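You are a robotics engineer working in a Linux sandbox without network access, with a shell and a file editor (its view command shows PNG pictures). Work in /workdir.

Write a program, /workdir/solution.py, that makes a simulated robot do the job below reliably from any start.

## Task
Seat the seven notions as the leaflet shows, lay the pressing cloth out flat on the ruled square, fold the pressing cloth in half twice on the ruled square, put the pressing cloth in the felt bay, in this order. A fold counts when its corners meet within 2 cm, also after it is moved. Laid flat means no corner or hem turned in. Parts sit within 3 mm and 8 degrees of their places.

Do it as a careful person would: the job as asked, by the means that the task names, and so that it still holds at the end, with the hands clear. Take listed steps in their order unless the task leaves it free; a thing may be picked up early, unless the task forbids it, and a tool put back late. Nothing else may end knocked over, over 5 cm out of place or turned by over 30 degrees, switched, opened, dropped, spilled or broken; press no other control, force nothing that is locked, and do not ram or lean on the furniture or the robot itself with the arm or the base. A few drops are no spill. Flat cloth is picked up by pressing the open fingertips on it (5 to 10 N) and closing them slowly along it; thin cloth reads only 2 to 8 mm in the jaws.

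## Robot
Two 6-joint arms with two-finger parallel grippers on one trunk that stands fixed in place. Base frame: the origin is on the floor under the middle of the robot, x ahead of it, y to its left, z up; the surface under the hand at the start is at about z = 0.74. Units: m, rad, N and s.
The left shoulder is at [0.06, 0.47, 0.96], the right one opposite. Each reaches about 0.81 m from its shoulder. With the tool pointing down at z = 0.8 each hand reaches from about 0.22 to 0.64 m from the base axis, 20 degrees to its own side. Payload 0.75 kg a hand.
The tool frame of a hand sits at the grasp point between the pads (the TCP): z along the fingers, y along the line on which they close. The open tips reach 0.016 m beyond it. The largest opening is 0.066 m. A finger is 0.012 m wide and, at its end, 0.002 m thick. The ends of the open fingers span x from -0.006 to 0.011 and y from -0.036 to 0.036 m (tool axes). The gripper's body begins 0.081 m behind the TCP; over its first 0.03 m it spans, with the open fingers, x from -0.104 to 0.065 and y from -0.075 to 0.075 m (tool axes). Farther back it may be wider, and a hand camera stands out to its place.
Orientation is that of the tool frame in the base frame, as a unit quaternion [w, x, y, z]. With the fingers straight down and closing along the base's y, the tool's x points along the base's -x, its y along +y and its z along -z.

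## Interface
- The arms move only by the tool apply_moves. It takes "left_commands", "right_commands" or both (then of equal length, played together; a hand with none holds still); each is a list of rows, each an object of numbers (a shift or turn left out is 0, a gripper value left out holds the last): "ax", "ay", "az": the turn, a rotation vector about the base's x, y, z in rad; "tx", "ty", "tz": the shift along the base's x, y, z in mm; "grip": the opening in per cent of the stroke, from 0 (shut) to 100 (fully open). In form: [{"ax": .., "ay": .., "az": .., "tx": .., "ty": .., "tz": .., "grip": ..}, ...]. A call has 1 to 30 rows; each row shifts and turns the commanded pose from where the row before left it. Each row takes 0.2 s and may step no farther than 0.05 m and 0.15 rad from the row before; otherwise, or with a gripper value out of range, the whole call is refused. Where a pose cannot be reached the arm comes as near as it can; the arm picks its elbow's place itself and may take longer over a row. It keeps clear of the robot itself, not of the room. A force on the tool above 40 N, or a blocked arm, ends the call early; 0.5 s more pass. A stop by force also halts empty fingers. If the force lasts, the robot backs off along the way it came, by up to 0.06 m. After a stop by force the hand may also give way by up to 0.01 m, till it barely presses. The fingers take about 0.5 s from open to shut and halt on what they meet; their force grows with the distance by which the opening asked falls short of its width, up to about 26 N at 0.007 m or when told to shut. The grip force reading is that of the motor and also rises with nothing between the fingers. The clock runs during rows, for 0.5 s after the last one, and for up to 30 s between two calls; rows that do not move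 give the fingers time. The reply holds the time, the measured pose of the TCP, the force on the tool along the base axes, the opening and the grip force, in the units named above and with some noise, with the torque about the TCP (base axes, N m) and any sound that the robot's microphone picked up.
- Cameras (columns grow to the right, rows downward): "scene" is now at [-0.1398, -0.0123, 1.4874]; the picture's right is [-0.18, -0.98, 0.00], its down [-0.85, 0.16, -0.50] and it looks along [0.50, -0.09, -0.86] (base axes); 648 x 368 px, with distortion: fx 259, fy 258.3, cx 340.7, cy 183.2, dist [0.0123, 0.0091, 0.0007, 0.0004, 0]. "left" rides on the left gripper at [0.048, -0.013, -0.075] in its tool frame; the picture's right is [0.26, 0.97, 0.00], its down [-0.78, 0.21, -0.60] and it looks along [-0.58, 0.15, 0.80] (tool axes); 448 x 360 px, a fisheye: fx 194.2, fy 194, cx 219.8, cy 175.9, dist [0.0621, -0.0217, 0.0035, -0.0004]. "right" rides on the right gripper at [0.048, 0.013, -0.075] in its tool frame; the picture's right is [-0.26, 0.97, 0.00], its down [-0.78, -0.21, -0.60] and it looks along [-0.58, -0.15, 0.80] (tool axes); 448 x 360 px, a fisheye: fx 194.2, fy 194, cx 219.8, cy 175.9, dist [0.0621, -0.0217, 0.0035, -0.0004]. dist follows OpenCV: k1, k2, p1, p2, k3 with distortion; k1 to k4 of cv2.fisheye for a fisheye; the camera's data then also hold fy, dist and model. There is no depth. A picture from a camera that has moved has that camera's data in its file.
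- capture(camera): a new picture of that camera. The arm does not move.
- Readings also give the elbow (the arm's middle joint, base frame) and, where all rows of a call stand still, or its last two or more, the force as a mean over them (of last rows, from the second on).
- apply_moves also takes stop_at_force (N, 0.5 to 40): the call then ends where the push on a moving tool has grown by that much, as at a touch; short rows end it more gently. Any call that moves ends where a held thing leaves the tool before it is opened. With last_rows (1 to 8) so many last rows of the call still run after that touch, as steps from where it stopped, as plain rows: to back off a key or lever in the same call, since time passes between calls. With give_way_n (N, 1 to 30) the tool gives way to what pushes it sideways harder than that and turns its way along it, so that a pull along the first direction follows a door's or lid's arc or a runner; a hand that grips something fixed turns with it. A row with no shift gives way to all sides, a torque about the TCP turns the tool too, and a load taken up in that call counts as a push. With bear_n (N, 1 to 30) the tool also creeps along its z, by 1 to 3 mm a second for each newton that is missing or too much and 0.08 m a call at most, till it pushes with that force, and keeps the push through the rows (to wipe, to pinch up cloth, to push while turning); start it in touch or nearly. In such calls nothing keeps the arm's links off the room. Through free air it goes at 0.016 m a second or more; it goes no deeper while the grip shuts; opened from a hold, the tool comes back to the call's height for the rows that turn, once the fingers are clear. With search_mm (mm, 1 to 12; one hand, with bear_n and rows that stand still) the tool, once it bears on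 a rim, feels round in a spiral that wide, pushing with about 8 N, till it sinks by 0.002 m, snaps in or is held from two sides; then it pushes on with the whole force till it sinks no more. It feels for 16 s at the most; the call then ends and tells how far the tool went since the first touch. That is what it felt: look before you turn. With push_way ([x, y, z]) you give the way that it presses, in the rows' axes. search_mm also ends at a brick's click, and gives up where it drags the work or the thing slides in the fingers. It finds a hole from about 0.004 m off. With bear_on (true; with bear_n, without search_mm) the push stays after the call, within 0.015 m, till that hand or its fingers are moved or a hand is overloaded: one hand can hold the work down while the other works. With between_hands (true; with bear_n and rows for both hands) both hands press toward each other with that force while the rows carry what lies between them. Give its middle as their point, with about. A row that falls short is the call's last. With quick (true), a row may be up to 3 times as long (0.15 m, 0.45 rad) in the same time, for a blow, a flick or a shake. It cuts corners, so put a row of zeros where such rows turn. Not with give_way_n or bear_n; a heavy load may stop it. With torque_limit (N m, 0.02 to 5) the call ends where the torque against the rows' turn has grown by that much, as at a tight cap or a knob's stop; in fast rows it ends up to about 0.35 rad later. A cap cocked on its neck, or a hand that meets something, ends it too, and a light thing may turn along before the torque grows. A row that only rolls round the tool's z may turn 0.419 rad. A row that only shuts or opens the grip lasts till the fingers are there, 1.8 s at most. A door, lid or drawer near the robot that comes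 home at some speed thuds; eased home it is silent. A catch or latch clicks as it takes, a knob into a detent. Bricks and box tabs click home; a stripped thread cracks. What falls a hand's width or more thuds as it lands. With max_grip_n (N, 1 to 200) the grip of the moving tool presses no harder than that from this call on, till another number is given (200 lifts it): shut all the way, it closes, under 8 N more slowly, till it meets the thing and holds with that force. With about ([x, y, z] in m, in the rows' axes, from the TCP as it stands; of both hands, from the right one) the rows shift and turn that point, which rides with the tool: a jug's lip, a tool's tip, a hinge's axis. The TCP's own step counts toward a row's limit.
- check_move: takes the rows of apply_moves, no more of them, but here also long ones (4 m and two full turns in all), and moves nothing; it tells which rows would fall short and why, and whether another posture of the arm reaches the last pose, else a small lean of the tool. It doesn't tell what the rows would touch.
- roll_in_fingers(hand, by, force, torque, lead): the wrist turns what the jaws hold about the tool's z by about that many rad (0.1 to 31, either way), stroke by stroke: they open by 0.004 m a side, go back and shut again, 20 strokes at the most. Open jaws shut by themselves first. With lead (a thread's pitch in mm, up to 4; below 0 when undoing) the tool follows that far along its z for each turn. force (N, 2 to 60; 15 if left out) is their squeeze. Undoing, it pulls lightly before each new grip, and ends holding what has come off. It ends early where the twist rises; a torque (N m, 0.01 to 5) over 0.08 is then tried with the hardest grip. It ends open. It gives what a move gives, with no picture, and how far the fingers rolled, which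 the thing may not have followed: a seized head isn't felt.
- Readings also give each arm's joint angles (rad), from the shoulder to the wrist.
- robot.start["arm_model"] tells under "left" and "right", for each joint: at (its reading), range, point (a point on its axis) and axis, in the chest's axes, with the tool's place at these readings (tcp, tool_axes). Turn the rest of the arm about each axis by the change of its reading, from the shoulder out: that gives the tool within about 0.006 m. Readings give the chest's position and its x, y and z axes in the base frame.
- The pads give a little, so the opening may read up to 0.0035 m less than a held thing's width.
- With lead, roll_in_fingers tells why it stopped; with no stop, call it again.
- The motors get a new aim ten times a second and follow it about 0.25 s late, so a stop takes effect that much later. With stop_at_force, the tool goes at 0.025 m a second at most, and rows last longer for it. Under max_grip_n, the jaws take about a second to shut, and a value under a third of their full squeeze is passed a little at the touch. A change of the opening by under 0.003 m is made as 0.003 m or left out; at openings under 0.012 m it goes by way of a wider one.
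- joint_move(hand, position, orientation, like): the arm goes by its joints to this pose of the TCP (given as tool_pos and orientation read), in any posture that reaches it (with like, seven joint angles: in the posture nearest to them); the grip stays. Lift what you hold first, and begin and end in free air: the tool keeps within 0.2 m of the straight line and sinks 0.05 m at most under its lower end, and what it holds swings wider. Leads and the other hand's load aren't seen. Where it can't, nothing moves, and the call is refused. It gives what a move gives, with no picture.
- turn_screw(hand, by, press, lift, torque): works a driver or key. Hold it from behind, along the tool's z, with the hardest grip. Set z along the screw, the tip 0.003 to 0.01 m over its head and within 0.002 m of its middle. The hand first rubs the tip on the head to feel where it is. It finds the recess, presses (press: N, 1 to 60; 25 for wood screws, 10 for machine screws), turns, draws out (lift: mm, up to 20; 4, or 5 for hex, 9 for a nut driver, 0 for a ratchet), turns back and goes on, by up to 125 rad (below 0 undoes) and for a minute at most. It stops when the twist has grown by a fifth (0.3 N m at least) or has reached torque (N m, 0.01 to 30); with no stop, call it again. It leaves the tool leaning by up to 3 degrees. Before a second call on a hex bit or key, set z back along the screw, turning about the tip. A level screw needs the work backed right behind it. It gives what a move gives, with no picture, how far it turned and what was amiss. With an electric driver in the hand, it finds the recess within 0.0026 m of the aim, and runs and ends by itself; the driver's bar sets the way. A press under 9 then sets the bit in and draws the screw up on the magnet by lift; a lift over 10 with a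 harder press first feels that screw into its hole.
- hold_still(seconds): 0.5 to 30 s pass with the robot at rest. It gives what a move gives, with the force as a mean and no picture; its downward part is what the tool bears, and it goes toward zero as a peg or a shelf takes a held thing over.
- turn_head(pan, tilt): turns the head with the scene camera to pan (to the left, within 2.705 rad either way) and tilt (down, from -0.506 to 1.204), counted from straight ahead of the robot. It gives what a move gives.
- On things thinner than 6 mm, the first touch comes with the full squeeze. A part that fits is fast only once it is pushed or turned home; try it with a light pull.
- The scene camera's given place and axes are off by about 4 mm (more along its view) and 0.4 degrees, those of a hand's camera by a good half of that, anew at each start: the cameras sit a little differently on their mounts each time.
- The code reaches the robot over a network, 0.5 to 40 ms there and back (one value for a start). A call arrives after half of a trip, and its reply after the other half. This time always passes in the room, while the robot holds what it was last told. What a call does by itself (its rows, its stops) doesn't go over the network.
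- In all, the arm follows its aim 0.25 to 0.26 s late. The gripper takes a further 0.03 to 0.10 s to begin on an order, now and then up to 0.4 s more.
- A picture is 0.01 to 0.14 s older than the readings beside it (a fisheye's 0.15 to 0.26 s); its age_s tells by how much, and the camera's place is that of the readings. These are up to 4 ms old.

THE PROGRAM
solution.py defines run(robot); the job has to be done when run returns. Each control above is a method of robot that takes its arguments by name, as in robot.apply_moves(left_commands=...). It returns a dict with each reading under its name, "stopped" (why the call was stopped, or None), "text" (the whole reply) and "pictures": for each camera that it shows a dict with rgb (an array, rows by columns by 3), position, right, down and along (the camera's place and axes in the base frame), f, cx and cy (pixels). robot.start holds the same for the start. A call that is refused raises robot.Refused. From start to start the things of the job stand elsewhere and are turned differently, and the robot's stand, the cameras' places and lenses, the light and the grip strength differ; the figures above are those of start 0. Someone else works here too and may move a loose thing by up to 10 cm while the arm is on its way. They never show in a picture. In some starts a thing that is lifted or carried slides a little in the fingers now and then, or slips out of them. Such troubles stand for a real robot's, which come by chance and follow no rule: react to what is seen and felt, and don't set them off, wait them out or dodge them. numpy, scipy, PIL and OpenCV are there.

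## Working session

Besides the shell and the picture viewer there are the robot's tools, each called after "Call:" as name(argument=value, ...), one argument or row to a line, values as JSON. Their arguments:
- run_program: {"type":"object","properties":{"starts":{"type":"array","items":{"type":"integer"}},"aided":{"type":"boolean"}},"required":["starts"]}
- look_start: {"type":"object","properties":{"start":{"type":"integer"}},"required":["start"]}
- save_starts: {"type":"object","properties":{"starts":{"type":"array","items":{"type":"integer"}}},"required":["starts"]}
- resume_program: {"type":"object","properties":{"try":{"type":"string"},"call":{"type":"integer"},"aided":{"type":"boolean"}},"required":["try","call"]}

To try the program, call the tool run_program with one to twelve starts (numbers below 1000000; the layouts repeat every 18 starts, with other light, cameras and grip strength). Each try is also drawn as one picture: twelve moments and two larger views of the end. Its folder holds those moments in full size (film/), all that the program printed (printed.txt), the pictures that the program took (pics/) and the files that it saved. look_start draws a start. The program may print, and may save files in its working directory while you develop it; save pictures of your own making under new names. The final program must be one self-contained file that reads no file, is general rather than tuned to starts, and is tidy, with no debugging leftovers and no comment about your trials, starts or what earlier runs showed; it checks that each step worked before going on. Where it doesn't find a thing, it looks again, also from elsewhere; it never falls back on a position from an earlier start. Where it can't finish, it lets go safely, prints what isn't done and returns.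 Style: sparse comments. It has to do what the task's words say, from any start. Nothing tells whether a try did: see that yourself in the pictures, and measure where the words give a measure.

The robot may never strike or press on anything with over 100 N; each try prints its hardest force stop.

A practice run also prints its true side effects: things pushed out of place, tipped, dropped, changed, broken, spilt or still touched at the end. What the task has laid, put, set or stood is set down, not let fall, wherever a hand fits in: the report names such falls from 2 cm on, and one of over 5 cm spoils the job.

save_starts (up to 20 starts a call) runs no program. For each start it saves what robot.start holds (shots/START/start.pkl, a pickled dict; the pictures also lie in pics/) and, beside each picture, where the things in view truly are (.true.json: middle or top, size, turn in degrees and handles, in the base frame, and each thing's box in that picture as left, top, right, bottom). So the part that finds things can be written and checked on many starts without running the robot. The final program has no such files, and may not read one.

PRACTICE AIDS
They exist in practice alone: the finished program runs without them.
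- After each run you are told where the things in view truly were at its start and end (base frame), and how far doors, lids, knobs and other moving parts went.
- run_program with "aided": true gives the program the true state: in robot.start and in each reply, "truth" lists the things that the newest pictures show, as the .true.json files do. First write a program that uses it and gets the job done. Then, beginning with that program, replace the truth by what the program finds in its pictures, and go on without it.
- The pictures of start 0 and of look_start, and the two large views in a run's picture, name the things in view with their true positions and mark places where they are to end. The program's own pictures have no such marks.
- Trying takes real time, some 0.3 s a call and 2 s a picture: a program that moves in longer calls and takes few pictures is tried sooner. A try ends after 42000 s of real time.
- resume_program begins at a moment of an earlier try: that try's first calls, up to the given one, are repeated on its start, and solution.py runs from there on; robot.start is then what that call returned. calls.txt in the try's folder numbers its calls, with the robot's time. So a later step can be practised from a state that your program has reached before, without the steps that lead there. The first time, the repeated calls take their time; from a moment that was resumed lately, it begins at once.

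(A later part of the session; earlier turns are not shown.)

Call:
run_program(
  starts=[148,149,152,153,154,155,156,157,158,159,160,161],
  aided=true,
)

```text
start 148: the program ran to its end; ended at 518 s after 275 calls; force stops 0; side effects: none; picture: runs/209_start148/film.png
truly, at the start (base frame, m): blue cotton reel middle [0.434, 0.161, 0.764], turned 82.0 degrees; red cotton reel middle [0.382, 0.104, 0.764], turned 111.0 degrees; black cotton reel middle [0.446, 0.226, 0.764], turned 150.0 degrees; tailors thimble middle [0.295, 0.111, 0.755], turned 57.0 degrees; round tape measure middle [0.352, 0.318, 0.755], turned 94.0 degrees; little pincushion middle [0.322, 0.226, 0.763], turned 37.0 degrees; chalk pen middle [0.349, 0.177, 0.776], turned -177.0 degrees; pressing cloth middle [0.57, 0.291, 0.756], its own corners [[0.523, 0.396, 0.741], [0.51, 0.25, 0.74], [0.628, 0.237, 0.741], [0.639, 0.386, 0.741]], 30% lying open; ruled square top [0.45, -0.13, 0.74], turned -90.0 degrees; felt bay top [0.525, -0.465, 0.748], turned -90.0 degrees; pink notions tray middle [0.375, 0.215, 0.746], turned -90.0 degrees
truly, at the end (base frame, m): blue cotton reel middle [0.434, 0.161, 0.764], turned 82.0 degrees; red cotton reel middle [0.382, 0.104, 0.764], turned 111.0 degrees; black cotton reel middle [0.446, 0.226, 0.764], turned 150.0 degrees; tailors thimble middle [0.295, 0.111, 0.755], turned 57.0 degrees; round tape measure middle [0.352, 0.318, 0.755], turned 94.0 degrees; little pincushion middle [0.322, 0.226, 0.763], turned 37.0 degrees; chalk pen middle [0.349, 0.177, 0.776], turned -177.0 degrees; pressing cloth middle [0.524, -0.446, 0.752], its own corners [[0.605, -0.383, 0.749], [0.602, -0.384, 0.749], [0.61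, -0.415, 0.751], [0.605, -0.383, 0.752]], 28% lying open; ruled square top [0.45, -0.13, 0.74], turned -90.0 degrees; felt bay top [0.525, -0.465, 0.748], turned -90.0 degrees; wooden fitting tray middle [0.46, -0.465, 0.758], turned -90.0 degrees; pink notions tray middle [0.375, 0.215, 0.746], turned -90.0 degrees
176 turn [3, 5] | 275 stowed [32]
(0, 0) | Q 1:11,149,0 3:-105,159,0 2:-118,13,-1 G191 | arch 5,-2,0 | shut 5,16,-22 t-21,-16 w2.0 | pull 5,15,-22 | F2 1:1,3,0 3:6,2,2 2:-2,16,3 G16 | Q 1:-2,0,0 3:-2,5,1 2:-11,-3,3 G12 | BAY 1:-3,-1,0 3:0,0,3 2:5,-32,2 G32

start 149: the program ran to its end; ended at 467 s after 255 calls; force stops 0; side effects: none; picture: runs/209_start149/film.png
truly, at the start (base frame, m): blue cotton reel middle [0.321, 0.177, 0.764], turned 115.0 degrees; red cotton reel middle [0.451, 0.204, 0.76], turned -140.0 degrees; black cotton reel middle [0.345, 0.337, 0.764], turned -41.0 degrees; tailors thimble middle [0.394, 0.25, 0.755], turned -153.0 degrees; round tape measure middle [0.272, 0.31, 0.755], turned -87.0 degrees; little pincushion middle [0.252, 0.217, 0.763], turned -31.0 degrees; chalk pen middle [0.322, 0.26, 0.776], turned -27.0 degrees; pressing cloth middle [0.519, 0.341, 0.756], its own corners [[0.473, 0.446, 0.741], [0.46, 0.3, 0.74], [0.577, 0.287, 0.741], [0.589, 0.436, 0.741]], 30% lying open; ruled square top [0.4, -0.08, 0.74], turned -90.0 degrees; felt bay top [0.475, -0.415, 0.748], turned -90.0 degrees; pink notions tray middle [0.316, 0.232, 0.746], turned -87.0 degrees; leaflet middle [0.694, -0.035, 0.873], turned -84.0 degrees; wooden fitting tray middle [0.41, -0.415, 0.758], turned -90.0 degrees
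truly, at the end (base frame, m): blue cotton reel middle [0.321, 0.177, 0.764], turned 115.0 degrees; red cotton reel middle [0.441, 0.184, 0.76], turned -173.0 degrees; black cotton reel middle [0.345, 0.337, 0.764], turned -41.0 degrees; tailors thimble middle [0.394, 0.25, 0.755], turned -153.0 degrees; round tape measure middle [0.272, 0.31, 0.755], turned -87.0 degrees; little pincushion middle [0.252, 0.217, 0.763], turned -31.0 degrees; chalk pen middle [0.322, 0.26, 0.776], turned -27.0 degrees; pressing cloth middle [0.461, -0.398, 0.752], its own corners [[0.536, -0.324, 0.75], [0.53, -0.33, 0.749], [0.536, -0.339, 0.758], [0.543, -0.339, 0.753]], 27% lying open; ruled square top [0.4, -0.08, 0.74], turned -90.0 degrees; felt bay top [0.475, -0.415, 0.748], turned -90.0 degrees; wooden fitting tray middle [0.41, -0.415, 0.758], turned -90.0 degrees; pink notions tray middle [0.316, 0.232, 0.746], turned -87.0 degrees
154 turn [5, 9] | 255 stowed [17]
(0.7, 0.02) | Q 1:11,149,0 3:-105,158,0 2:-117,12,-1 G190 | arch -11,4,3 | shut -4,6,-7 t-2,-23 w2.2 | pull -3,8,-6 | F2 1:-8,7,0 3:-4,-9,1 2:-1,-1,10 G17 | Q 1:-7,-7,0 3:10,-5,1 2:1,0,8 G17 | BAY 1:-6,-6,-1 3:7,-15,3 2:0,-15,8 G17

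start 152: the program ran to its end; ended at 490 s after 271 calls; force stops 0; side effects: none; picture: runs/209_start152/film.png
truly, at the start (base frame, m): blue cotton reel middle [0.348, 0.258, 0.764], turned 149.0 degrees; red cotton reel middle [0.293, 0.188, 0.764], turned -59.0 degrees; black cotton reel middle [0.379, 0.058, 0.764], turned 38.0 degrees; tailors thimble middle [0.23, 0.088, 0.755], turned 109.0 degrees; round tape measure middle [0.383, 0.192, 0.755], turned -9.0 degrees; little pincushion middle [0.337, 0.126, 0.763], turned 24.0 degrees; chalk pen middle [0.23, 0.179, 0.776], turned 42.0 degrees; pressing cloth middle [0.52, 0.241, 0.756], its own corners [[0.473, 0.346, 0.741], [0.46, 0.2, 0.74], [0.578, 0.187, 0.741], [0.589, 0.336, 0.741]], 30% lying open; ruled square top [0.4, -0.18, 0.74], turned -90.0 degrees; felt bay top [0.475, -0.515, 0.748], turned -90.0 degrees; pink notions tray middle [0.312, 0.165, 0.746], turned -94.0 degrees
truly, at the end (base frame, m): blue cotton reel middle [0.348, 0.258, 0.764], turned 149.0 degrees; red cotton reel middle [0.293, 0.188, 0.764], turned -59.0 degrees; black cotton reel middle [0.379, 0.058, 0.764], turned 38.0 degrees; tailors thimble middle [0.23, 0.088, 0.755], turned 109.0 degrees; round tape measure middle [0.383, 0.192, 0.755], turned -9.0 degrees; little pincushion middle [0.337, 0.126, 0.763], turned 24.0 degrees; chalk pen middle [0.23, 0.179, 0.776], turned 42.0 degrees; pressing cloth middle [0.46, -0.515, 0.752], its own corners [[0.534, -0.44, 0.754], [0.53, -0.442, 0.749], [0.528, -0.44, 0.754], [0.52, -0.441, 0.752]], 27% lying open; ruled square top [0.4, -0.18, 0.74], turned -90.0 degrees; felt bay top [0.475, -0.515, 0.748], turned -90.0 degrees; wooden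 fitting tray middle [0.41, -0.515, 0.758], turned -90.0 degrees; pink notions tray middle [0.312, 0.165, 0.746], turned -94.0 degrees
158 turn [8, 17] | 170 turn [9, 16] | 271 stowed [14]
(0, 0) | Q 1:11,149,0 3:-105,159,0 2:-118,13,-1 G191 | arch -4,-11,-1 | shut 2,-11,6 t-18,-6 w1.9 | pull 2,-11,5 | F2 1:-4,4,-3 3:-1,14,0 2:-1,2,1 G14 | Q 1:-4,-5,-4 3:-14,-2,-1 2:-5,-1,0 G14 | BAY 1:-4,-2,-5 3:-14,-1,-2 2:-6,0,0 G14

start 153: the program ran to its end; ended at 517 s after 276 calls; force stops 0; side effects: none; picture: runs/209_start153/film.png
truly, at the start (base frame, m): blue cotton reel middle [0.303, 0.128, 0.764], turned -158.0 degrees; red cotton reel middle [0.288, 0.179, 0.764], turned -172.0 degrees; black cotton reel middle [0.456, 0.111, 0.76], turned 163.0 degrees; tailors thimble middle [0.356, 0.145, 0.755], turned -172.0 degrees; round tape measure middle [0.292, 0.275, 0.755], turned 129.0 degrees; little pincushion middle [0.381, 0.22, 0.763], turned 144.0 degrees; chalk pen middle [0.242, 0.127, 0.776], turned -17.0 degrees; pressing cloth middle [0.52, 0.291, 0.756], its own corners [[0.473, 0.396, 0.741], [0.46, 0.25, 0.74], [0.578, 0.237, 0.741], [0.589, 0.386, 0.741]], 30% lying open; ruled square top [0.4, -0.13, 0.74], turned -90.0 degrees; felt bay top [0.475, -0.465, 0.748], turned -90.0 degrees; pink notions tray middle [0.31, 0.209, 0.746], turned -92.0 degrees; leaflet middle [0.715, -0.148, 0.873], turned -90.0 degrees
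truly, at the end (base frame, m): blue cotton reel middle [0.302, 0.138, 0.759], turned 179.0 degrees; red cotton reel middle [0.293, 0.206, 0.764], turned -172.0 degrees; black cotton reel middle [0.429, 0.079, 0.76], turned 101.0 degrees; tailors thimble middle [0.361, 0.172, 0.755], turned -172.0 degrees; round tape measure middle [0.297, 0.301, 0.755], turned 129.0 degrees; little pincushion middle [0.386, 0.247, 0.763], turned 144.0 degrees; chalk pen middle [0.245, 0.186, 0.752], turned 5.0 degrees; pressing cloth middle [0.481, -0.471, 0.751], its own corners [[0.56, -0.402, 0.75], [0.554, -0.406, 0.749], [0.555, -0.409, 0.754], [0.556, -0.404, 0.752]], 27% lying open; ruled square top [0.4, -0.13, 0.74], turned -90.0 degrees; felt bay top [0.475, -0.465, 0.748], turned -90.0 degrees; wooden fitting tray middle [0.41, -0.465, 0.758], turned -90.0 degrees; pink notions tray middle [0.315, 0.236, 0.746], turned -92.0 degrees
182 turn [4, 8] | 276 stowed [9]
(0.7, 0.02) | Q 1:12,149,0 3:-104,160,0 2:-118,14,-1 G191 | arch 4,1,0 | shut 9,-8,-5 t-18,3 w2.4 | pull 6,-5,-4 | F2 1:-2,7,-1 3:8,14,0 2:5,12,2 G16 | Q 1:-7,-1,-1 3:-12,10,-1 2:-12,6,1 G16 | BAY 1:-6,-4,-1 3:-4,-2,2 2:-5,-7,4 G9

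start 154: the program ran to its end; ended at 564 s after 305 calls; force stops 0; side effects: none; picture: runs/209_start154/film.png
truly, at the start (base frame, m): blue cotton reel middle [0.401, 0.105, 0.764], turned 25.0 degrees; red cotton reel middle [0.39, 0.325, 0.764], turned -132.0 degrees; black cotton reel middle [0.377, 0.234, 0.764], turned 136.0 degrees; tailors thimble middle [0.45, 0.154, 0.751], turned 45.0 degrees; round tape measure middle [0.3, 0.322, 0.755], turned -104.0 degrees; little pincushion middle [0.253, 0.23, 0.763], turned -157.0 degrees; chalk pen middle [0.323, 0.27, 0.776], turned -146.0 degrees; pressing cloth middle [0.519, 0.291, 0.756], its own corners [[0.473, 0.396, 0.741], [0.46, 0.25, 0.74], [0.578, 0.237, 0.741], [0.589, 0.386, 0.741]], 30% lying open; ruled square top [0.4, -0.13, 0.74], turned -90.0 degrees; felt bay top [0.475, -0.465, 0.748], turned -90.0 degrees; pink notions tray middle [0.325, 0.215, 0.746], turned -90.0 degrees; leaflet middle [0.732, -0.124, 0.873], turned -82.0 degrees; wooden fitting tray middle [0.41, -0.465, 0.758], turned -90.0 degrees
truly, at the end (base frame, m): blue cotton reel middle [0.401, 0.105, 0.764], turned 25.0 degrees; red cotton reel middle [0.39, 0.325, 0.764], turned -132.0 degrees; black cotton reel middle [0.377, 0.234, 0.764], turned 136.0 degrees; round tape measure middle [0.3, 0.322, 0.755], turned -104.0 degrees; little pincushion middle [0.253, 0.23, 0.763], turned -157.0 degrees; chalk pen middle [0.323, 0.27, 0.776], turned -146.0 degrees; pressing cloth middle [0.48, -0.474, 0.751], its own corners [[0.561, -0.418, 0.75], [0.557, -0.423, 0.749], [0.557, -0.404, 0.753], [0.556, -0.395, 0.75]], 29% lying open; ruled square top [0.4, -0.13, 0.74], turned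 -90.0 degrees; felt bay top [0.475, -0.465, 0.748], turned -90.0 degrees; wooden fitting tray middle [0.41, -0.465, 0.758], turned -90.0 degrees; pink notions tray middle [0.325, 0.215, 0.746], turned -90.0 degrees
207 turn [2, 4] | 305 stowed [28]
(0.7, 0.02) | Q 1:11,149,0 3:-105,159,0 2:-118,13,-1 G191 | arch 1,0,-1 | shut 6,-2,-6 t-27,-12 w2.9 | pull 5,-3,-5 | F2 1:1,6,0 3:21,10,2 2:16,12,4 G23 | Q 1:-5,1,0 3:-6,21,1 2:-10,18,3 G22 | BAY 1:-4,-5,-1 3:-5,23,0 2:-4,14,3 G28

start 155: the program ran to its end; ended at 482 s after 265 calls; force stops 0; side effects: none; picture: runs/209_start155/film.png
truly, at the start (base frame, m): blue cotton reel middle [0.467, 0.17, 0.764], turned -87.0 degrees; red cotton reel middle [0.444, 0.345, 0.764], turned 172.0 degrees; black cotton reel middle [0.424, 0.226, 0.764], turned -81.0 degrees; tailors thimble middle [0.491, 0.253, 0.755], turned -68.0 degrees; round tape measure middle [0.346, 0.371, 0.755], turned 33.0 degrees; little pincushion middle [0.397, 0.175, 0.763], turned 92.0 degrees; chalk pen middle [0.521, 0.198, 0.772], turned 148.0 degrees; pressing cloth middle [0.619, 0.341, 0.756], its own corners [[0.573, 0.446, 0.741], [0.56, 0.3, 0.74], [0.677, 0.287, 0.741], [0.689, 0.436, 0.741]], 30% lying open; ruled square top [0.5, -0.08, 0.74], turned -90.0 degrees; felt bay top [0.575, -0.415, 0.748], turned -90.0 degrees; pink notions tray middle [0.412, 0.264, 0.746], turned -87.0 degrees
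truly, at the end (base frame, m): blue cotton reel middle [0.467, 0.17, 0.764], turned -87.0 degrees; red cotton reel middle [0.444, 0.345, 0.764], turned 172.0 degrees; black cotton reel middle [0.424, 0.226, 0.764], turned -81.0 degrees; tailors thimble middle [0.491, 0.253, 0.755], turned -68.0 degrees; round tape measure middle [0.346, 0.371, 0.755], turned 33.0 degrees; little pincushion middle [0.4, 0.176, 0.763], turned 93.0 degrees; chalk pen middle [0.519, 0.195, 0.772], turned 144.0 degrees; pressing cloth middle [0.571, -0.422, 0.752], its own corners [[0.641, -0.352, 0.751], [0.635, -0.359, 0.749], [0.646, -0.357, 0.758], [0.629, -0.346, 0.76]], 29% lying open; ruled square top [0.5, -0.08, 0.74], turned -90.0 degrees; felt bay top [0.575, -0.415, 0.748], turned -90.0 degrees; wooden fitting tray middle [0.51, -0.415, 0.758], turned -90.0 degrees; pink notions tray middle [0.412, 0.264, 0.746], turned -87.0 degrees
167 turn [2, 9] | 265 stowed [20]
(0.7, 0.02) | Q 1:12,149,0 3:-104,159,0 2:-117,13,-1 G190 | arch 0,-2,-1 | shut 0,-6,-1 t-13,1 w2.7 | pull -1,-8,-1 | F2 1:-4,5,-3 3:3,22,8 2:5,16,13 G24 | Q 1:-6,-4,-3 3:-21,5,7 2:-16,6,12 G23 | BAY 1:-6,-7,-2 3:-12,6,9 2:5,-5,7 G20

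start 156: the program ran to its end; ended at 739 s after 440 calls; force stops 0; side effects: none; picture: runs/209_start156/film.png
truly, at the start (base frame, m): blue cotton reel middle [0.375, 0.069, 0.764], turned -90.0 degrees; red cotton reel middle [0.365, 0.268, 0.764], turned -70.0 degrees; black cotton reel middle [0.375, 0.197, 0.764], turned -90.0 degrees; tailors thimble middle [0.325, 0.063, 0.755], turned -112.0 degrees; round tape measure middle [0.258, 0.258, 0.755], turned -13.0 degrees; little pincushion middle [0.294, 0.141, 0.763], turned 36.0 degrees; chalk pen middle [0.43, 0.063, 0.772], turned 117.0 degrees; pressing cloth middle [0.52, 0.241, 0.756], its own corners [[0.473, 0.346, 0.741], [0.46, 0.2, 0.74], [0.578, 0.187, 0.741], [0.589, 0.336, 0.741]], 30% lying open; ruled square top [0.4, -0.18, 0.74], turned -90.0 degrees; felt bay top [0.475, -0.515, 0.748], turned -90.0 degrees; pink notions tray middle [0.325, 0.165, 0.746], turned -90.0 degrees; leaflet middle [0.705, -0.216, 0.873], turned -88.0 degrees; wooden fitting tray middle [0.41, -0.515, 0.758], turned -90.0 degrees; patched orange t-shirt middle [0.756, 0.221, 0.778], its own corners (two of the hem, then the upper outer ends) [[0.786, 0.198, 0.745], [0.728, 0.209, 0.745], [0.661, 0.188, 0.745], [0.806, 0.264, 0.745]], the middle of its top edge [0.721, 0.225, 0.804], 17% lying open; mending basket middle [0.745, 0.215, 0.767], turned -90.0 degrees
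truly, at the end (base frame, m): blue cotton reel middle [0.375, 0.069, 0.764], turned -90.0 degrees; red cotton reel middle [0.365, 0.268, 0.764], turned -70.0 degrees; black cotton reel middle [0.375, 0.197, 0.764], turned -90.0 degrees; tailors thimble middle [0.325, 0.063, 0.755], turned -112.0 degrees; round tape measure middle [0.258, 0.258, 0.755], turned -14.0 degrees; little pincushion middle [0.294, 0.141, 0.763], turned 36.0 degrees; chalk pen middle [0.428, 0.061, 0.772], turned 115.0 degrees; pressing cloth middle [0.396, -0.132, 0.742], its own corners [[0.552, -0.212, 0.745], [0.547, -0.206, 0.741], [0.256, -0.197, 0.744], [0.257, -0.197, 0.745]], 49% lying open; ruled square top [0.4, -0.18, 0.74], turned -90.0 degrees; felt bay top [0.475, -0.515, 0.748], turned -90.0 degrees; wooden fitting tray middle [0.41, -0.515, 0.758], turned -90.0 degrees; pink notions tray middle [0.325, 0.165, 0.746], turned -90.0 degrees
169 turn [5, 12] | 181 turn [5, 10] | 232 f2 NO [1, 10] | 280 f2 NO [1, 10] | 329 f2 NO [1, 10] | 341 turn [1, 9] | 390 f2 NO [3, 9] | 440 f2 NO [1, 8]
(0.7, 0.02) | Q 1:12,149,0 3:-104,160,0 2:-118,14,-1 G191 | arch -1,1,-1 | shut -1,1,0 t15,-2 w0.0 | pull -1,1,-1 | arch 1,-1,0 | shut 1,-1,0 t8,6 w0.0 | pull 1,-1,0 | arch 0,1,-1 | shut 1,-1,0 t7,4 w0.0 | pull 1,-1,0 | arch 4,-1,1 | shut 3,-2,1 t11,3 w0.0 | pull 3,-2,1 | arch -1,0,-1 | shut -1,0,-1 t8,2 w0.0 | pull -1,0,-1

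start 157: the program ran to its end; ended at 482 s after 257 calls; force stops 0; side effects: none; picture: runs/209_start157/film.png
truly, at the start (base frame, m): blue cotton reel middle [0.455, 0.136, 0.76], turned -50.0 degrees; red cotton reel middle [0.359, 0.211, 0.764], turned 135.0 degrees; black cotton reel middle [0.364, 0.159, 0.764], turned -175.0 degrees; tailors thimble middle [0.312, 0.133, 0.755], turned -170.0 degrees; round tape measure middle [0.29, 0.281, 0.755], turned -139.0 degrees; little pincushion middle [0.244, 0.199, 0.763], turned 153.0 degrees; chalk pen middle [0.231, 0.13, 0.776], turned -21.0 degrees; pressing cloth middle [0.52, 0.291, 0.756], its own corners [[0.473, 0.396, 0.741], [0.46, 0.25, 0.74], [0.578, 0.237, 0.741], [0.589, 0.386, 0.741]], 30% lying open; ruled square top [0.4, -0.13, 0.74], turned -90.0 degrees; felt bay top [0.475, -0.465, 0.748], turned -90.0 degrees; pink notions tray middle [0.309, 0.204, 0.746], turned -87.0 degrees; leaflet middle [0.713, -0.093, 0.873], turned -88.0 degrees
truly, at the end (base frame, m): blue cotton reel middle [0.439, 0.113, 0.76], turned -96.0 degrees; red cotton reel middle [0.359, 0.211, 0.764], turned 135.0 degrees; black cotton reel middle [0.364, 0.159, 0.764], turned -175.0 degrees; tailors thimble middle [0.312, 0.133, 0.755], turned -170.0 degrees; round tape measure middle [0.29, 0.281, 0.755], turned -139.0 degrees; little pincushion middle [0.244, 0.199, 0.763], turned 153.0 degrees; chalk pen middle [0.231, 0.13, 0.776], turned -21.0 degrees; pressing cloth middle [0.464, -0.454, 0.751], its own corners [[0.535, -0.381, 0.754], [0.531, -0.383, 0.752], [0.532, -0.387, 0.754], [0.532, -0.38, 0.754]], 27% lying open; ruled square top [0.4, -0.13, 0.74], turned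 -90.0 degrees; felt bay top [0.475, -0.465, 0.748], turned -90.0 degrees; wooden fitting tray middle [0.41, -0.465, 0.758], turned -90.0 degrees; pink notions tray middle [0.309, 0.204, 0.746], turned -87.0 degrees
156 turn [2, 4] | 257 stowed [7]
(0.7, 0.02) | Q 1:12,149,0 3:-104,160,0 2:-118,14,-1 G191 | arch 4,-1,0 | shut 2,-1,-6 t-20,0 w1.8 | pull 2,0,-6 | F2 1:0,5,-1 3:12,10,-1 2:7,10,1 G16 | Q 1:-5,1,0 3:-6,13,-2 2:-9,9,0 G14 | BAY 1:-4,-2,-2 3:-3,1,0 2:-3,-6,0 G7

start 158: the program ran to its end; ended at 573 s after 311 calls; force stops 0; side effects: none; picture: runs/209_start158/film.png
truly, at the start (base frame, m): blue cotton reel middle [0.342, 0.06, 0.764], turned -137.0 degrees; red cotton reel middle [0.307, 0.25, 0.764], turned -177.0 degrees; black cotton reel middle [0.238, 0.152, 0.764], turned 111.0 degrees; tailors thimble middle [0.436, 0.11, 0.751], turned 168.0 degrees; round tape measure middle [0.253, 0.268, 0.755], turned 0.0 degrees; little pincushion middle [0.327, 0.124, 0.763], turned 93.0 degrees; chalk pen middle [0.319, 0.181, 0.776], turned 94.0 degrees; pressing cloth middle [0.52, 0.241, 0.756], its own corners [[0.473, 0.346, 0.741], [0.46, 0.2, 0.74], [0.578, 0.187, 0.741], [0.589, 0.336, 0.741]], 30% lying open; ruled square top [0.4, -0.18, 0.74], turned -90.0 degrees; felt bay top [0.475, -0.515, 0.748], turned -90.0 degrees; pink notions tray middle [0.313, 0.165, 0.746], turned -93.0 degrees; patched orange t-shirt middle [0.756, 0.221, 0.778], its own corners (two of the hem, then the upper outer ends) [[0.786, 0.198, 0.745], [0.728, 0.209, 0.745], [0.661, 0.188, 0.745], [0.806, 0.264, 0.745]], the middle of its top edge [0.721, 0.225, 0.804], 17% lying open; mending basket middle [0.745, 0.215, 0.767],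 turned -90.0 degrees
truly, at the end (base frame, m): blue cotton reel middle [0.342, 0.06, 0.764], turned -137.0 degrees; red cotton reel middle [0.307, 0.25, 0.764], turned -177.0 degrees; black cotton reel middle [0.238, 0.152, 0.764], turned 111.0 degrees; tailors thimble middle [0.416, 0.094, 0.751], turned 143.0 degrees; round tape measure middle [0.253, 0.268, 0.755], turned 0.0 degrees; little pincushion middle [0.327, 0.124, 0.763], turned 93.0 degrees; chalk pen middle [0.319, 0.181, 0.776], turned 94.0 degrees; pressing cloth middle [0.47, -0.505, 0.752], its own corners [[0.545, -0.431, 0.756], [0.542, -0.434, 0.749], [0.551, -0.461, 0.752], [0.543, -0.435, 0.756]], 27% lying open; ruled square top [0.4, -0.18, 0.74], turned -90.0 degrees; felt bay top [0.475, -0.515, 0.748], turned -90.0 degrees; wooden fitting tray middle [0.41, -0.515, 0.758], turned -90.0 degrees; pink notions tray middle [0.313, 0.165, 0.746], turned -93.0 degrees; folded blue t-shirt middle [0.705, -0.57, 0.771], turned -89.0 degrees
190 turn [1, 10] | 311 stowed [30]
(0, 0) | Q 1:12,149,0 3:-104,159,0 2:-118,13,-1 G191 | arch 3,1,0 | shut 1,1,-12 t-23,-14 w1.9 | pull 1,1,-9 | F2 1:-4,1,-5 3:3,1,0 2:3,9,-1 G11 | Q 1:-3,-3,-5 3:-1,3,0 2:-9,5,-1 G11 | Q 1:-3,-4,-5 3:-1,1,1 2:-4,-5,1 G8 | BAY 1:-3,-3,-7 3:-2,-4,0 2:6,-30,-4 G31

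start 159: the program ran to its end; ended at 483 s after 261 calls; force stops 0; side effects: none; picture: runs/209_start159/film.png
truly, at the start (base frame, m): blue cotton reel middle [0.278, 0.15, 0.764], turned 31.0 degrees; red cotton reel middle [0.398, 0.274, 0.764], turned 117.0 degrees; black cotton reel middle [0.455, 0.068, 0.76], turned 137.0 degrees; tailors thimble middle [0.401, 0.071, 0.755], turned 141.0 degrees; round tape measure middle [0.256, 0.274, 0.755], turned 7.0 degrees; little pincushion middle [0.371, 0.196, 0.763], turned 99.0 degrees; chalk pen middle [0.309, 0.085, 0.776], turned -94.0 degrees; pressing cloth middle [0.52, 0.241, 0.756], its own corners [[0.473, 0.346, 0.741], [0.46, 0.2, 0.74], [0.578, 0.187, 0.741], [0.589, 0.336, 0.741]], 30% lying open; ruled square top [0.4, -0.18, 0.74], turned -90.0 degrees; felt bay top [0.475, -0.515, 0.748], turned -90.0 degrees; pink notions tray middle [0.325, 0.165, 0.746], turned -90.0 degrees; patched orange t-shirt middle [0.756, 0.221, 0.778], its own corners (two of the hem, then the upper outer ends) [[0.786, 0.198, 0.745], [0.728, 0.209, 0.745], [0.661, 0.188, 0.745], [0.806, 0.264, 0.745]], the middle of its top edge [0.721, 0.225, 0.804], 17% lying open; mending basket middle [0.745, 0.215, 0.767], turned -90.0 degrees
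truly, at the end (base frame, m): blue cotton reel middle [0.274, 0.151, 0.764], turned 30.0 degrees; red cotton reel middle [0.397, 0.273, 0.764], turned 115.0 degrees; black cotton reel middle [0.431, 0.023, 0.755], turned 140.0 degrees; tailors thimble middle [0.396, 0.07, 0.755], turned 140.0 degrees; round tape measure middle [0.255, 0.276, 0.755], turned 5.0 degrees; little pincushion middle [0.368, 0.195, 0.763], turned 98.0 degrees; chalk pen middle [0.304, 0.086, 0.776], turned -95.0 degrees; pressing cloth middle [0.464, -0.5, 0.751], its own corners [[0.548, -0.438, 0.753], [0.544, -0.442, 0.749], [0.531, -0.446, 0.77], [0.546, -0.442, 0.754]], 27% lying open; ruled square top [0.4, -0.18, 0.74], turned -90.0 degrees; felt bay top [0.475, -0.515, 0.748], turned -90.0 degrees; wooden fitting tray middle [0.41, -0.515, 0.758], turned -90.0 degrees; pink notions tray middle [0.322, 0.165, 0.746], turned -91.0 degrees
154 turn [6, 8] | 166 turn [6, 7] | 261 stowed [25]
(0.7, 0.02) | Q 1:10,149,0 3:-106,158,0 2:-118,12,-1 G191 | arch -3,0,0 | shut -7,26,-22 t-11,-22 w2.4 | pull -7,26,-23 | F2 1:-5,4,-2 3:8,3,-1 2:7,21,15 G27 | Q 1:-4,-5,-3 3:-1,7,-1 2:-15,9,14 G25 | BAY 1:-4,-4,-4 3:-2,-4,1 2:-17,-8,17 G25

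start 160: the program ran to its end; ended at 461 s after 254 calls; force stops 0; side effects: none; picture: runs/209_start160/film.png
truly, at the start (base frame, m): blue cotton reel middle [0.319, 0.243, 0.764], turned -175.0 degrees; red cotton reel middle [0.39, 0.304, 0.764], turned -32.0 degrees; black cotton reel middle [0.325, 0.3, 0.764], turned -154.0 degrees; tailors thimble middle [0.264, 0.108, 0.755], turned -133.0 degrees; round tape measure middle [0.259, 0.304, 0.755], turned 174.0 degrees; little pincushion middle [0.331, 0.128, 0.763], turned 88.0 degrees; chalk pen middle [0.237, 0.204, 0.776], turned -127.0 degrees; pressing cloth middle [0.52, 0.291, 0.756], its own corners [[0.473, 0.396, 0.741], [0.46, 0.25, 0.74], [0.578, 0.237, 0.741], [0.589, 0.386, 0.741]], 30% lying open; ruled square top [0.4, -0.13, 0.74], turned -90.0 degrees; felt bay top [0.475, -0.465, 0.748], turned -90.0 degrees; pink notions tray middle [0.321, 0.198, 0.746], turned -87.0 degrees
truly, at the end (base frame, m): blue cotton reel middle [0.319, 0.243, 0.764], turned -175.0 degrees; red cotton reel middle [0.39, 0.304, 0.764], turned -32.0 degrees; black cotton reel middle [0.325, 0.3, 0.764], turned -154.0 degrees; tailors thimble middle [0.264, 0.108, 0.755], turned -133.0 degrees; round tape measure middle [0.259, 0.304, 0.755], turned 174.0 degrees; little pincushion middle [0.331, 0.128, 0.763], turned 88.0 degrees; chalk pen middle [0.237, 0.204, 0.776], turned -127.0 degrees; pressing cloth middle [0.473, -0.471, 0.752], its own corners [[0.543, -0.401, 0.752], [0.54, -0.4, 0.749], [0.546, -0.405, 0.752], [0.542, -0.397, 0.753]], 27% lying open; ruled square top [0.4, -0.13, 0.74], turned -90.0 degrees; felt bay top [0.475, -0.465, 0.748], turned -90.0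 degrees; wooden fitting tray middle [0.41, -0.465, 0.758], turned -90.0 degrees; pink notions tray middle [0.321, 0.198, 0.746], turned -87.0 degrees; folded blue t-shirt middle [0.705, -0.52, 0.771], turned -89.0 degrees
154 turn [7, 9] | 254 stowed [9]
(0.7, 0.02) | Q 1:11,149,0 3:-105,159,0 2:-118,13,-1 G191 | arch -3,3,0 | shut -7,21,-17 t-12,-21 w2.4 | pull -7,21,-17 | F2 1:0,2,-3 3:7,-2,1 2:9,13,0 G16 | Q 1:-2,-1,-3 3:2,7,1 2:-7,6,1 G10 | BAY 1:-3,1,-3 3:-1,4,1 2:3,-4,0 G9

start 161: the program ran to its end; ended at 464 s after 254 calls; force stops 0; side effects: none; picture: runs/209_start161/film.png
truly, at the start (base frame, m): blue cotton reel middle [0.385, 0.188, 0.764], turned 110.0 degrees; red cotton reel middle [0.277, 0.371, 0.764], turned 90.0 degrees; black cotton reel middle [0.454, 0.225, 0.76], turned 147.0 degrees; tailors thimble middle [0.255, 0.185, 0.755], turned -153.0 degrees; round tape measure middle [0.245, 0.268, 0.755], turned 57.0 degrees; little pincushion middle [0.319, 0.274, 0.763], turned -179.0 degrees; chalk pen middle [0.33, 0.333, 0.776], turned -173.0 degrees; pressing cloth middle [0.52, 0.341, 0.756], its own corners [[0.473, 0.446, 0.741], [0.46, 0.3, 0.74], [0.578, 0.287, 0.741], [0.589, 0.436, 0.741]], 30% lying open; ruled square top [0.4, -0.08, 0.74], turned -90.0 degrees; felt bay top [0.475, -0.415, 0.748], turned -90.0 degrees; pink notions tray middle [0.311, 0.295, 0.746], turned -87.0 degrees; patched orange t-shirt middle [0.756, 0.321, 0.778], its own corners (two of the hem, then the upper outer ends) [[0.786, 0.298, 0.745], [0.728, 0.309, 0.745], [0.661, 0.288, 0.745], [0.806, 0.364, 0.745]], the middle of its top edge [0.721, 0.325, 0.804], 17% lying open; mending basket middle [0.745, 0.315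, 0.767], turned -90.0 degrees; leaflet middle [0.717, -0.068, 0.873], turned -89.0 degrees; wooden fitting tray middle [0.41, -0.415, 0.758], turned -90.0 degrees
truly, at the end (base frame, m): blue cotton reel middle [0.385, 0.188, 0.764], turned 110.0 degrees; red cotton reel middle [0.277, 0.371, 0.764], turned 90.0 degrees; black cotton reel middle [0.449, 0.215, 0.76], turned 132.0 degrees; tailors thimble middle [0.255, 0.185, 0.755], turned -153.0 degrees; round tape measure middle [0.245, 0.268, 0.755], turned 57.0 degrees; little pincushion middle [0.319, 0.274, 0.763], turned -179.0 degrees; chalk pen middle [0.33, 0.333, 0.776], turned -173.0 degrees; pressing cloth middle [0.47, -0.416, 0.751], its own corners [[0.544, -0.342, 0.756], [0.54, -0.346, 0.749], [0.541, -0.35, 0.756], [0.541, -0.345, 0.756]], 27% lying open; ruled square top [0.4, -0.08, 0.74], turned -90.0 degrees; felt bay top [0.475, -0.415, 0.748], turned -90.0 degrees; wooden fitting tray middle [0.41, -0.415, 0.758], turned -90.0 degrees; pink notions tray middle [0.311, 0.295, 0.746], turned -87.0 degrees
157 turn [7, 11] | 254 stowed [9]
(0.7, 0.02) | Q 1:10,149,0 3:-106,159,0 2:-118,12,-1 G191 | arch 0,-1,-1 | shut -1,2,-4 t-17,-16 w2.0 | pull 0,2,-4 | F2 1:-4,5,-7 3:4,1,1 2:5,5,0 G12 | Q 1:-5,-5,-7 3:-1,3,0 2:-6,4,0 G11 | BAY 1:-4,-4,-7 3:-3,-3,0 2:-3,-8,0 G9
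```

```bash
cd /workdir && cat by.py; python3 - <<'E'
from dev import *
ims=[]
for s in (148,158,159,154):
    f=sorted(glob.glob(f'/workdir/runs/209_start{s}/film/*'))
    if s==148: print(f)
E
python3 by.py 209_start148,209_start158,209_start159,209_start154 4
```

```text
from dev import *
# by.py RUNS cols : before and after stowing
ims=[]; px=230
for r in sys.argv[1].split(','):
    V=[v for v in views(r) if not v.fisheye]
    for v in V[-2:]:
        c=tpos(v,'pressing cloth'); plan=Plan(c[0]+np.array([-0.125,0.125]),c[1]+np.array([-0.125,0.125]),0.25/px,c[2])
        im=np.ascontiguousarray(np.clip(plan.draw(v)*0.9,0,255).astype(np.uint8))
        C=np.array(v.truth['pressing cloth']['own_corners'])+v.mat.p-v.truth['ruled square']['top']
        for k,c in enumerate(plan.index(C)): cv2.circle(im,tuple(int(x) for x in c.round()),2,[(255,0,0),(255,160,0),(0,0,255),(0,0,0)][k],1)
        ims.append(label(np.ascontiguousarray(im[::-1,::-1]),f'{r[:3]}/{r[9:]} {v.call}'))
show('a',montage(ims,int(sys.argv[2]),1.0))
['/workdir/runs/209_start148/film/00_0s.png', '/workdir/runs/209_start148/film/01_30s.png', '/workdir/runs/209_start148/film/02_76s.png', '/workdir/runs/209_start148/film/03_104s.png', '/workdir/runs/209_start148/film/04_162s.png', '/workdir/runs/209_start148/film/05_220s.png', '/workdir/runs/209_start148/film/06_318s.png', '/workdir/runs/209_start148/film/07_408s.png', '/workdir/runs/209_start148/film/08_434s.png', '/workdir/runs/209_start148/film/09_442s.png', '/workdir/runs/209_start148/film/10_502s.png', '/workdir/runs/209_start148/film/11_518s.png']
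```

View /workdir/view/a.png

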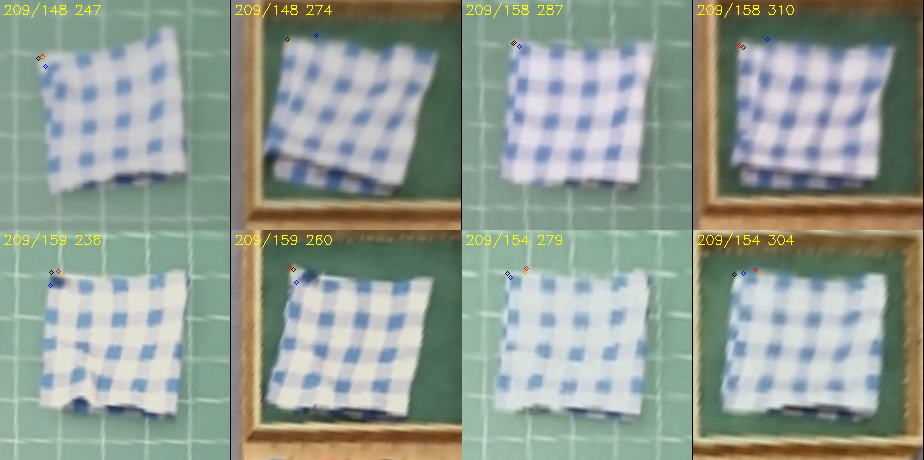

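```bash
cd /workdir && cat e72.py; ./x.sh e72.py 209_start148; ./lg.sh 209 156 'call 181' 22; cat tk.py; python3 sq.py 209_start156 181 232 5 330
```

```text
def offs(tag):
    _scene(RIG); C=1e3*np.array(SPY.truth['pressing cloth']['own_corners']); D=(C[1:]-C[0]); D=np.c_[D[:,1],-D[:,0],D[:,2]].round().astype(int)
    print(SPY.n,tag,str(D.tolist()).replace(' ',''),'c0-tip',(C[0]-1e3*tip_of(RIG.right)).round(),'top',round(1e3*(SPY.truth['pressing cloth']['top_z']-TABLE)),'w',round(1e3*RIG.right.width,1))
_mv=Rig.move; _pl=Rig.play; LOUD=[0]
def mv(s,routes,*a,**k):
    if LOUD[0] and isinstance(routes.get(s.right),list) and len(routes[s.right])>3:
        return all([_mv(s,{s.right:p},*a,**k) for p in routes[s.right]])
    return _mv(s,routes,*a,**k)
def pl(s,*a,**k):
    r=_pl(s,*a,**k)
    if LOUD[0]: offs('')
    return r
Rig.move=mv; Rig.play=pl
_t=take_by_fold
def take_by_fold(rig,c):
    mark(rig,'ready'); LOUD[0]=1; return _t(rig,c)
def body(robot):
    rig,L,R=resume(robot); rig.folded_side=np.array([-1.,0,0])
    stow(rig,survey(rig),NOTIONS)
 181 t 353.5 turn
 [[166,-37,7],[161,-30,1],[-136,-33,1],[-131,-36,1]] top 14 [5,10]
 area 0.49 1.0 6 [([-148,114],10),([-133,-31],-2),([163,-36],-3),([147,108],-6)]
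 diags seen [313,345] true [302. 292.] [ 9. 297. 6. 297.]
181 square_up False [0.0,0.0]
184 loose_corner [164,-36] [0.0,65.5]
187 loose_corner [-133,-31] [0.0,65.5]
199 pinch_edge True [22.5,24.5]
203 arch -1,1,-1
220 take True [2.0,0.0]
221 shut -1,1,0 t15,-2 w0.0
224 landing ([[-129,86,30],[-131,-34,28]],[[124,97],[141,-23]],[[159,-34,7],[153,-27,1],[-140,-31,3],[-139,-32,4]]) [2.0,0.0]
227 pull -1,1,-1
229 second_fold False [16.3,16.0]
 232 t 428.4 f2
 [[158,-34,7],[153,-27,1],[-140,-31,3],[-139,-32,4]] top 13 [1,10]
 area 0.487 1.0 6 [([-155,116],11),([-140,-28],0),([155,-32],-2),([140,113],-4)]
 diags seen [313,343] true [298. 292.] [ 9. 293. 1. 297.]
232 square_up False [16.3,16.0]
 diags seen [313,343] true [298. 292.] [ 9. 293. 1. 297.]
232 square_up False [16.3,16.0]
235 loose_corner [155,-32] [16.3,66.0]
from dev import *
ims=[[],[]]; px=200
for r in sys.argv[1].split(','):
    V=views(r); t=open(f'runs/{r}/log.txt').read()
    A=[v for v in V if v.tag.startswith('R take<')]; B=[v for v in V if v.tag=='held page']; Z=[v for v in V if 'R pinch_edge' in v.tag]
    for z,a,b in list(zip(Z,A,B))[:1]:
        out=[]
        for k,v in enumerate((z,a,b)):
            C=np.array(v.truth['pressing cloth']['own_corners'])+v.mat.p-v.truth['ruled square']['top']; i=np.sort(np.argsort(C[:,0])[:2]); C=C[i]
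            out.append(f"{(1e3*(C[0]-C[1])).round().astype(int)} z{1e3*(C[1,2]-TABLE):.0f} x{1e3*v.mat.local(C[1])[0]:.0f} y{1e3*v.mat.local(C[1])[1]:.0f}")
            if k:
                im,pts=zoom(v,C.mean(0)+[0.018,0.005,0.003],0.035,px); im=np.ascontiguousarray(im)
                for c,col in zip(C,[(0,0,255),(255,0,0)]):
                    d=length(v.project(pts)-v.project(c)); y,x=np.unravel_index(d.argmin(),d.shape); cv2.circle(im,(int(x),int(y)),3,col,1)
                ims[k-1].append(label(im,f'{r[9:]} {v.call}'))
        print(r,i,out)
show('a',montage(ims[0]+ims[1],len(ims[0]),1.0))
```

View /workdir/view/a.png

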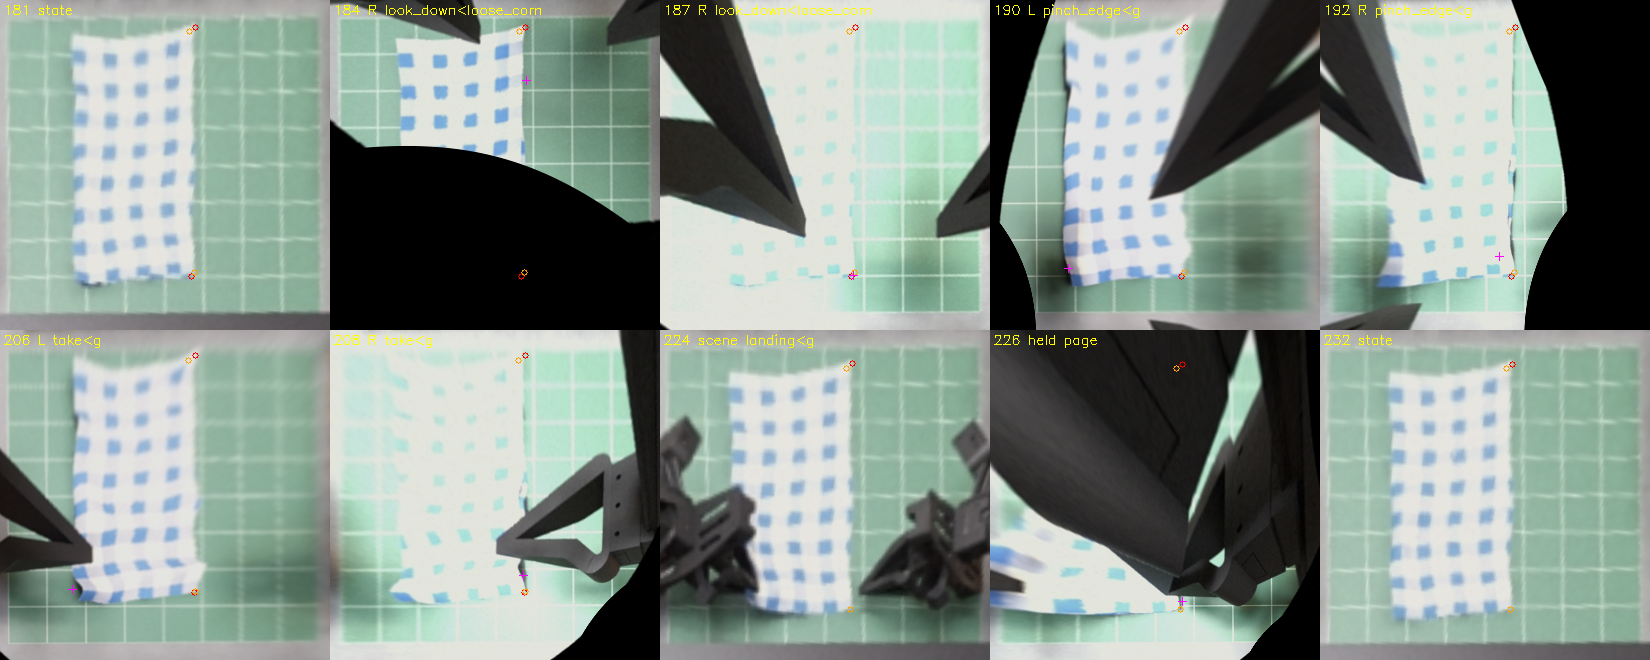

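Call:
resume_program(
  try="209_start148",
  call=247,
  aided=true,
)

```text
start 148: the program ran to its end; ended at 596 s after 81 calls; force stops 0; side effects: none; picture: runs/210_start148/film.png
truly, at the start (base frame, m): blue cotton reel middle [0.434, 0.161, 0.764], turned 82.0 degrees; red cotton reel middle [0.382, 0.104, 0.764], turned 111.0 degrees; black cotton reel middle [0.446, 0.226, 0.764], turned 150.0 degrees; tailors thimble middle [0.295, 0.111, 0.755], turned 57.0 degrees; round tape measure middle [0.352, 0.318, 0.755], turned 94.0 degrees; little pincushion middle [0.322, 0.226, 0.763], turned 37.0 degrees; chalk pen middle [0.349, 0.177, 0.776], turned -177.0 degrees; pressing cloth middle [0.57, 0.291, 0.756], its own corners [[0.523, 0.396, 0.741], [0.51, 0.25, 0.74], [0.628, 0.237, 0.741], [0.639, 0.386, 0.741]], 30% lying open; ruled square top [0.45, -0.13, 0.74], turned -90.0 degrees; felt bay top [0.525, -0.465, 0.748], turned -90.0 degrees; pink notions tray middle [0.375, 0.215, 0.746], turned -90.0 degrees
truly, at the end (base frame, m): blue cotton reel middle [0.434, 0.161, 0.764], turned 82.0 degrees; red cotton reel middle [0.382, 0.104, 0.764], turned 111.0 degrees; black cotton reel middle [0.446, 0.226, 0.764], turned 150.0 degrees; tailors thimble middle [0.295, 0.111, 0.755], turned 57.0 degrees; round tape measure middle [0.352, 0.318, 0.755], turned 94.0 degrees; little pincushion middle [0.322, 0.226, 0.763], turned 37.0 degrees; chalk pen middle [0.349, 0.177, 0.776], turned -177.0 degrees; pressing cloth middle [0.533, -0.458, 0.753], its own corners [[0.471, -0.382, 0.749], [0.481, -0.367, 0.749], [0.478, -0.387, 0.754], [0.468, -0.385, 0.751]], 27% lying open; ruled square top [0.45, -0.13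, 0.74], turned -90.0 degrees; felt bay top [0.525, -0.465, 0.748], turned -90.0 degrees; wooden fitting tray middle [0.46, -0.465, 0.758], turned -90.0 degrees; pink notions tray middle [0.375, 0.215, 0.746], turned -90.0 degrees
state at 471.2 471.2
== call 43 t 549.1 ready
45  [[-2,1,0],[-5,-12,6],[-2,2,3]] c0-tip [ -35.  157. -102.] top 18 w 65.8
49  [[-2,1,0],[-5,-12,6],[-2,2,3]] c0-tip [-36. 155. -37.] top 18 w 65.8
51  [[-2,1,0],[-5,-12,6],[-2,2,3]] c0-tip [-37. 148. -30.] top 18 w 65.8
53  [[-2,1,0],[-5,-12,6],[-2,2,3]] c0-tip [-45. 138. -30.] top 18 w 65.5
55  [[-2,1,0],[-4,-12,6],[-2,2,3]] c0-tip [-46. 131. -30.] top 23 w 64.8
57  [[-3,1,0],[-5,-12,6],[-3,2,3]] c0-tip [-42. 120. -30.] top 30 w 65.5
59  [[-1,-1,0],[-9,-6,4],[-4,4,2]] c0-tip [-27. 131.  -7.] top 26 w 2.5
62  [[1,-3,0],[-9,-5,4],[-5,5,2]] c0-tip [-30. 128. -29.] top 45 w 2.2
64  [[2,-3,0],[-7,-8,4],[-5,2,2]] c0-tip [-59.  93. -66.] top 84 w 2.5
66  [[9,-5,0],[-7,-7,3],[-5,3,1]] c0-tip [-49. 108. -67.] top 85 w 2.5
68  [[11,-8,13],[-4,-8,0],[-3,3,-2]] c0-tip [-51. 105. -33.] top 73 w 2.5
70  [[18,-9,-2],[-7,-7,4],[-5,4,1]] c0-tip [-49. 120. -29.] top 57 w 2.5
72  [[16,-11,0],[-4,-8,4],[-3,2,2]] c0-tip [-50. 122.  -6.] top 35 w 2.5
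74  [[15,-11,0],[-5,-8,5],[-3,2,2]] c0-tip [-46. 116.  -6.] top 36 w 15.8
77  [[15,-10,0],[-5,-7,5],[-3,3,2]] c0-tip [-48. 175. -83.] top 36 w 15.8
79  [[15,-10,0],[-5,-7,5],[-3,3,2]] c0-tip [ 135.  122. -269.] top 36 w 15.8
```

```bash
cd /workdir; sed -i 's/rig.folded_side=np.array(\[-1.,0,0\])/rig.folded_side=np.array([0,-1.,0]); exec(Q.get("do",""),globals())/' e72.py && ./p.sh e72.py 209_start148 'Q={}'
```

```text
(no output)
```

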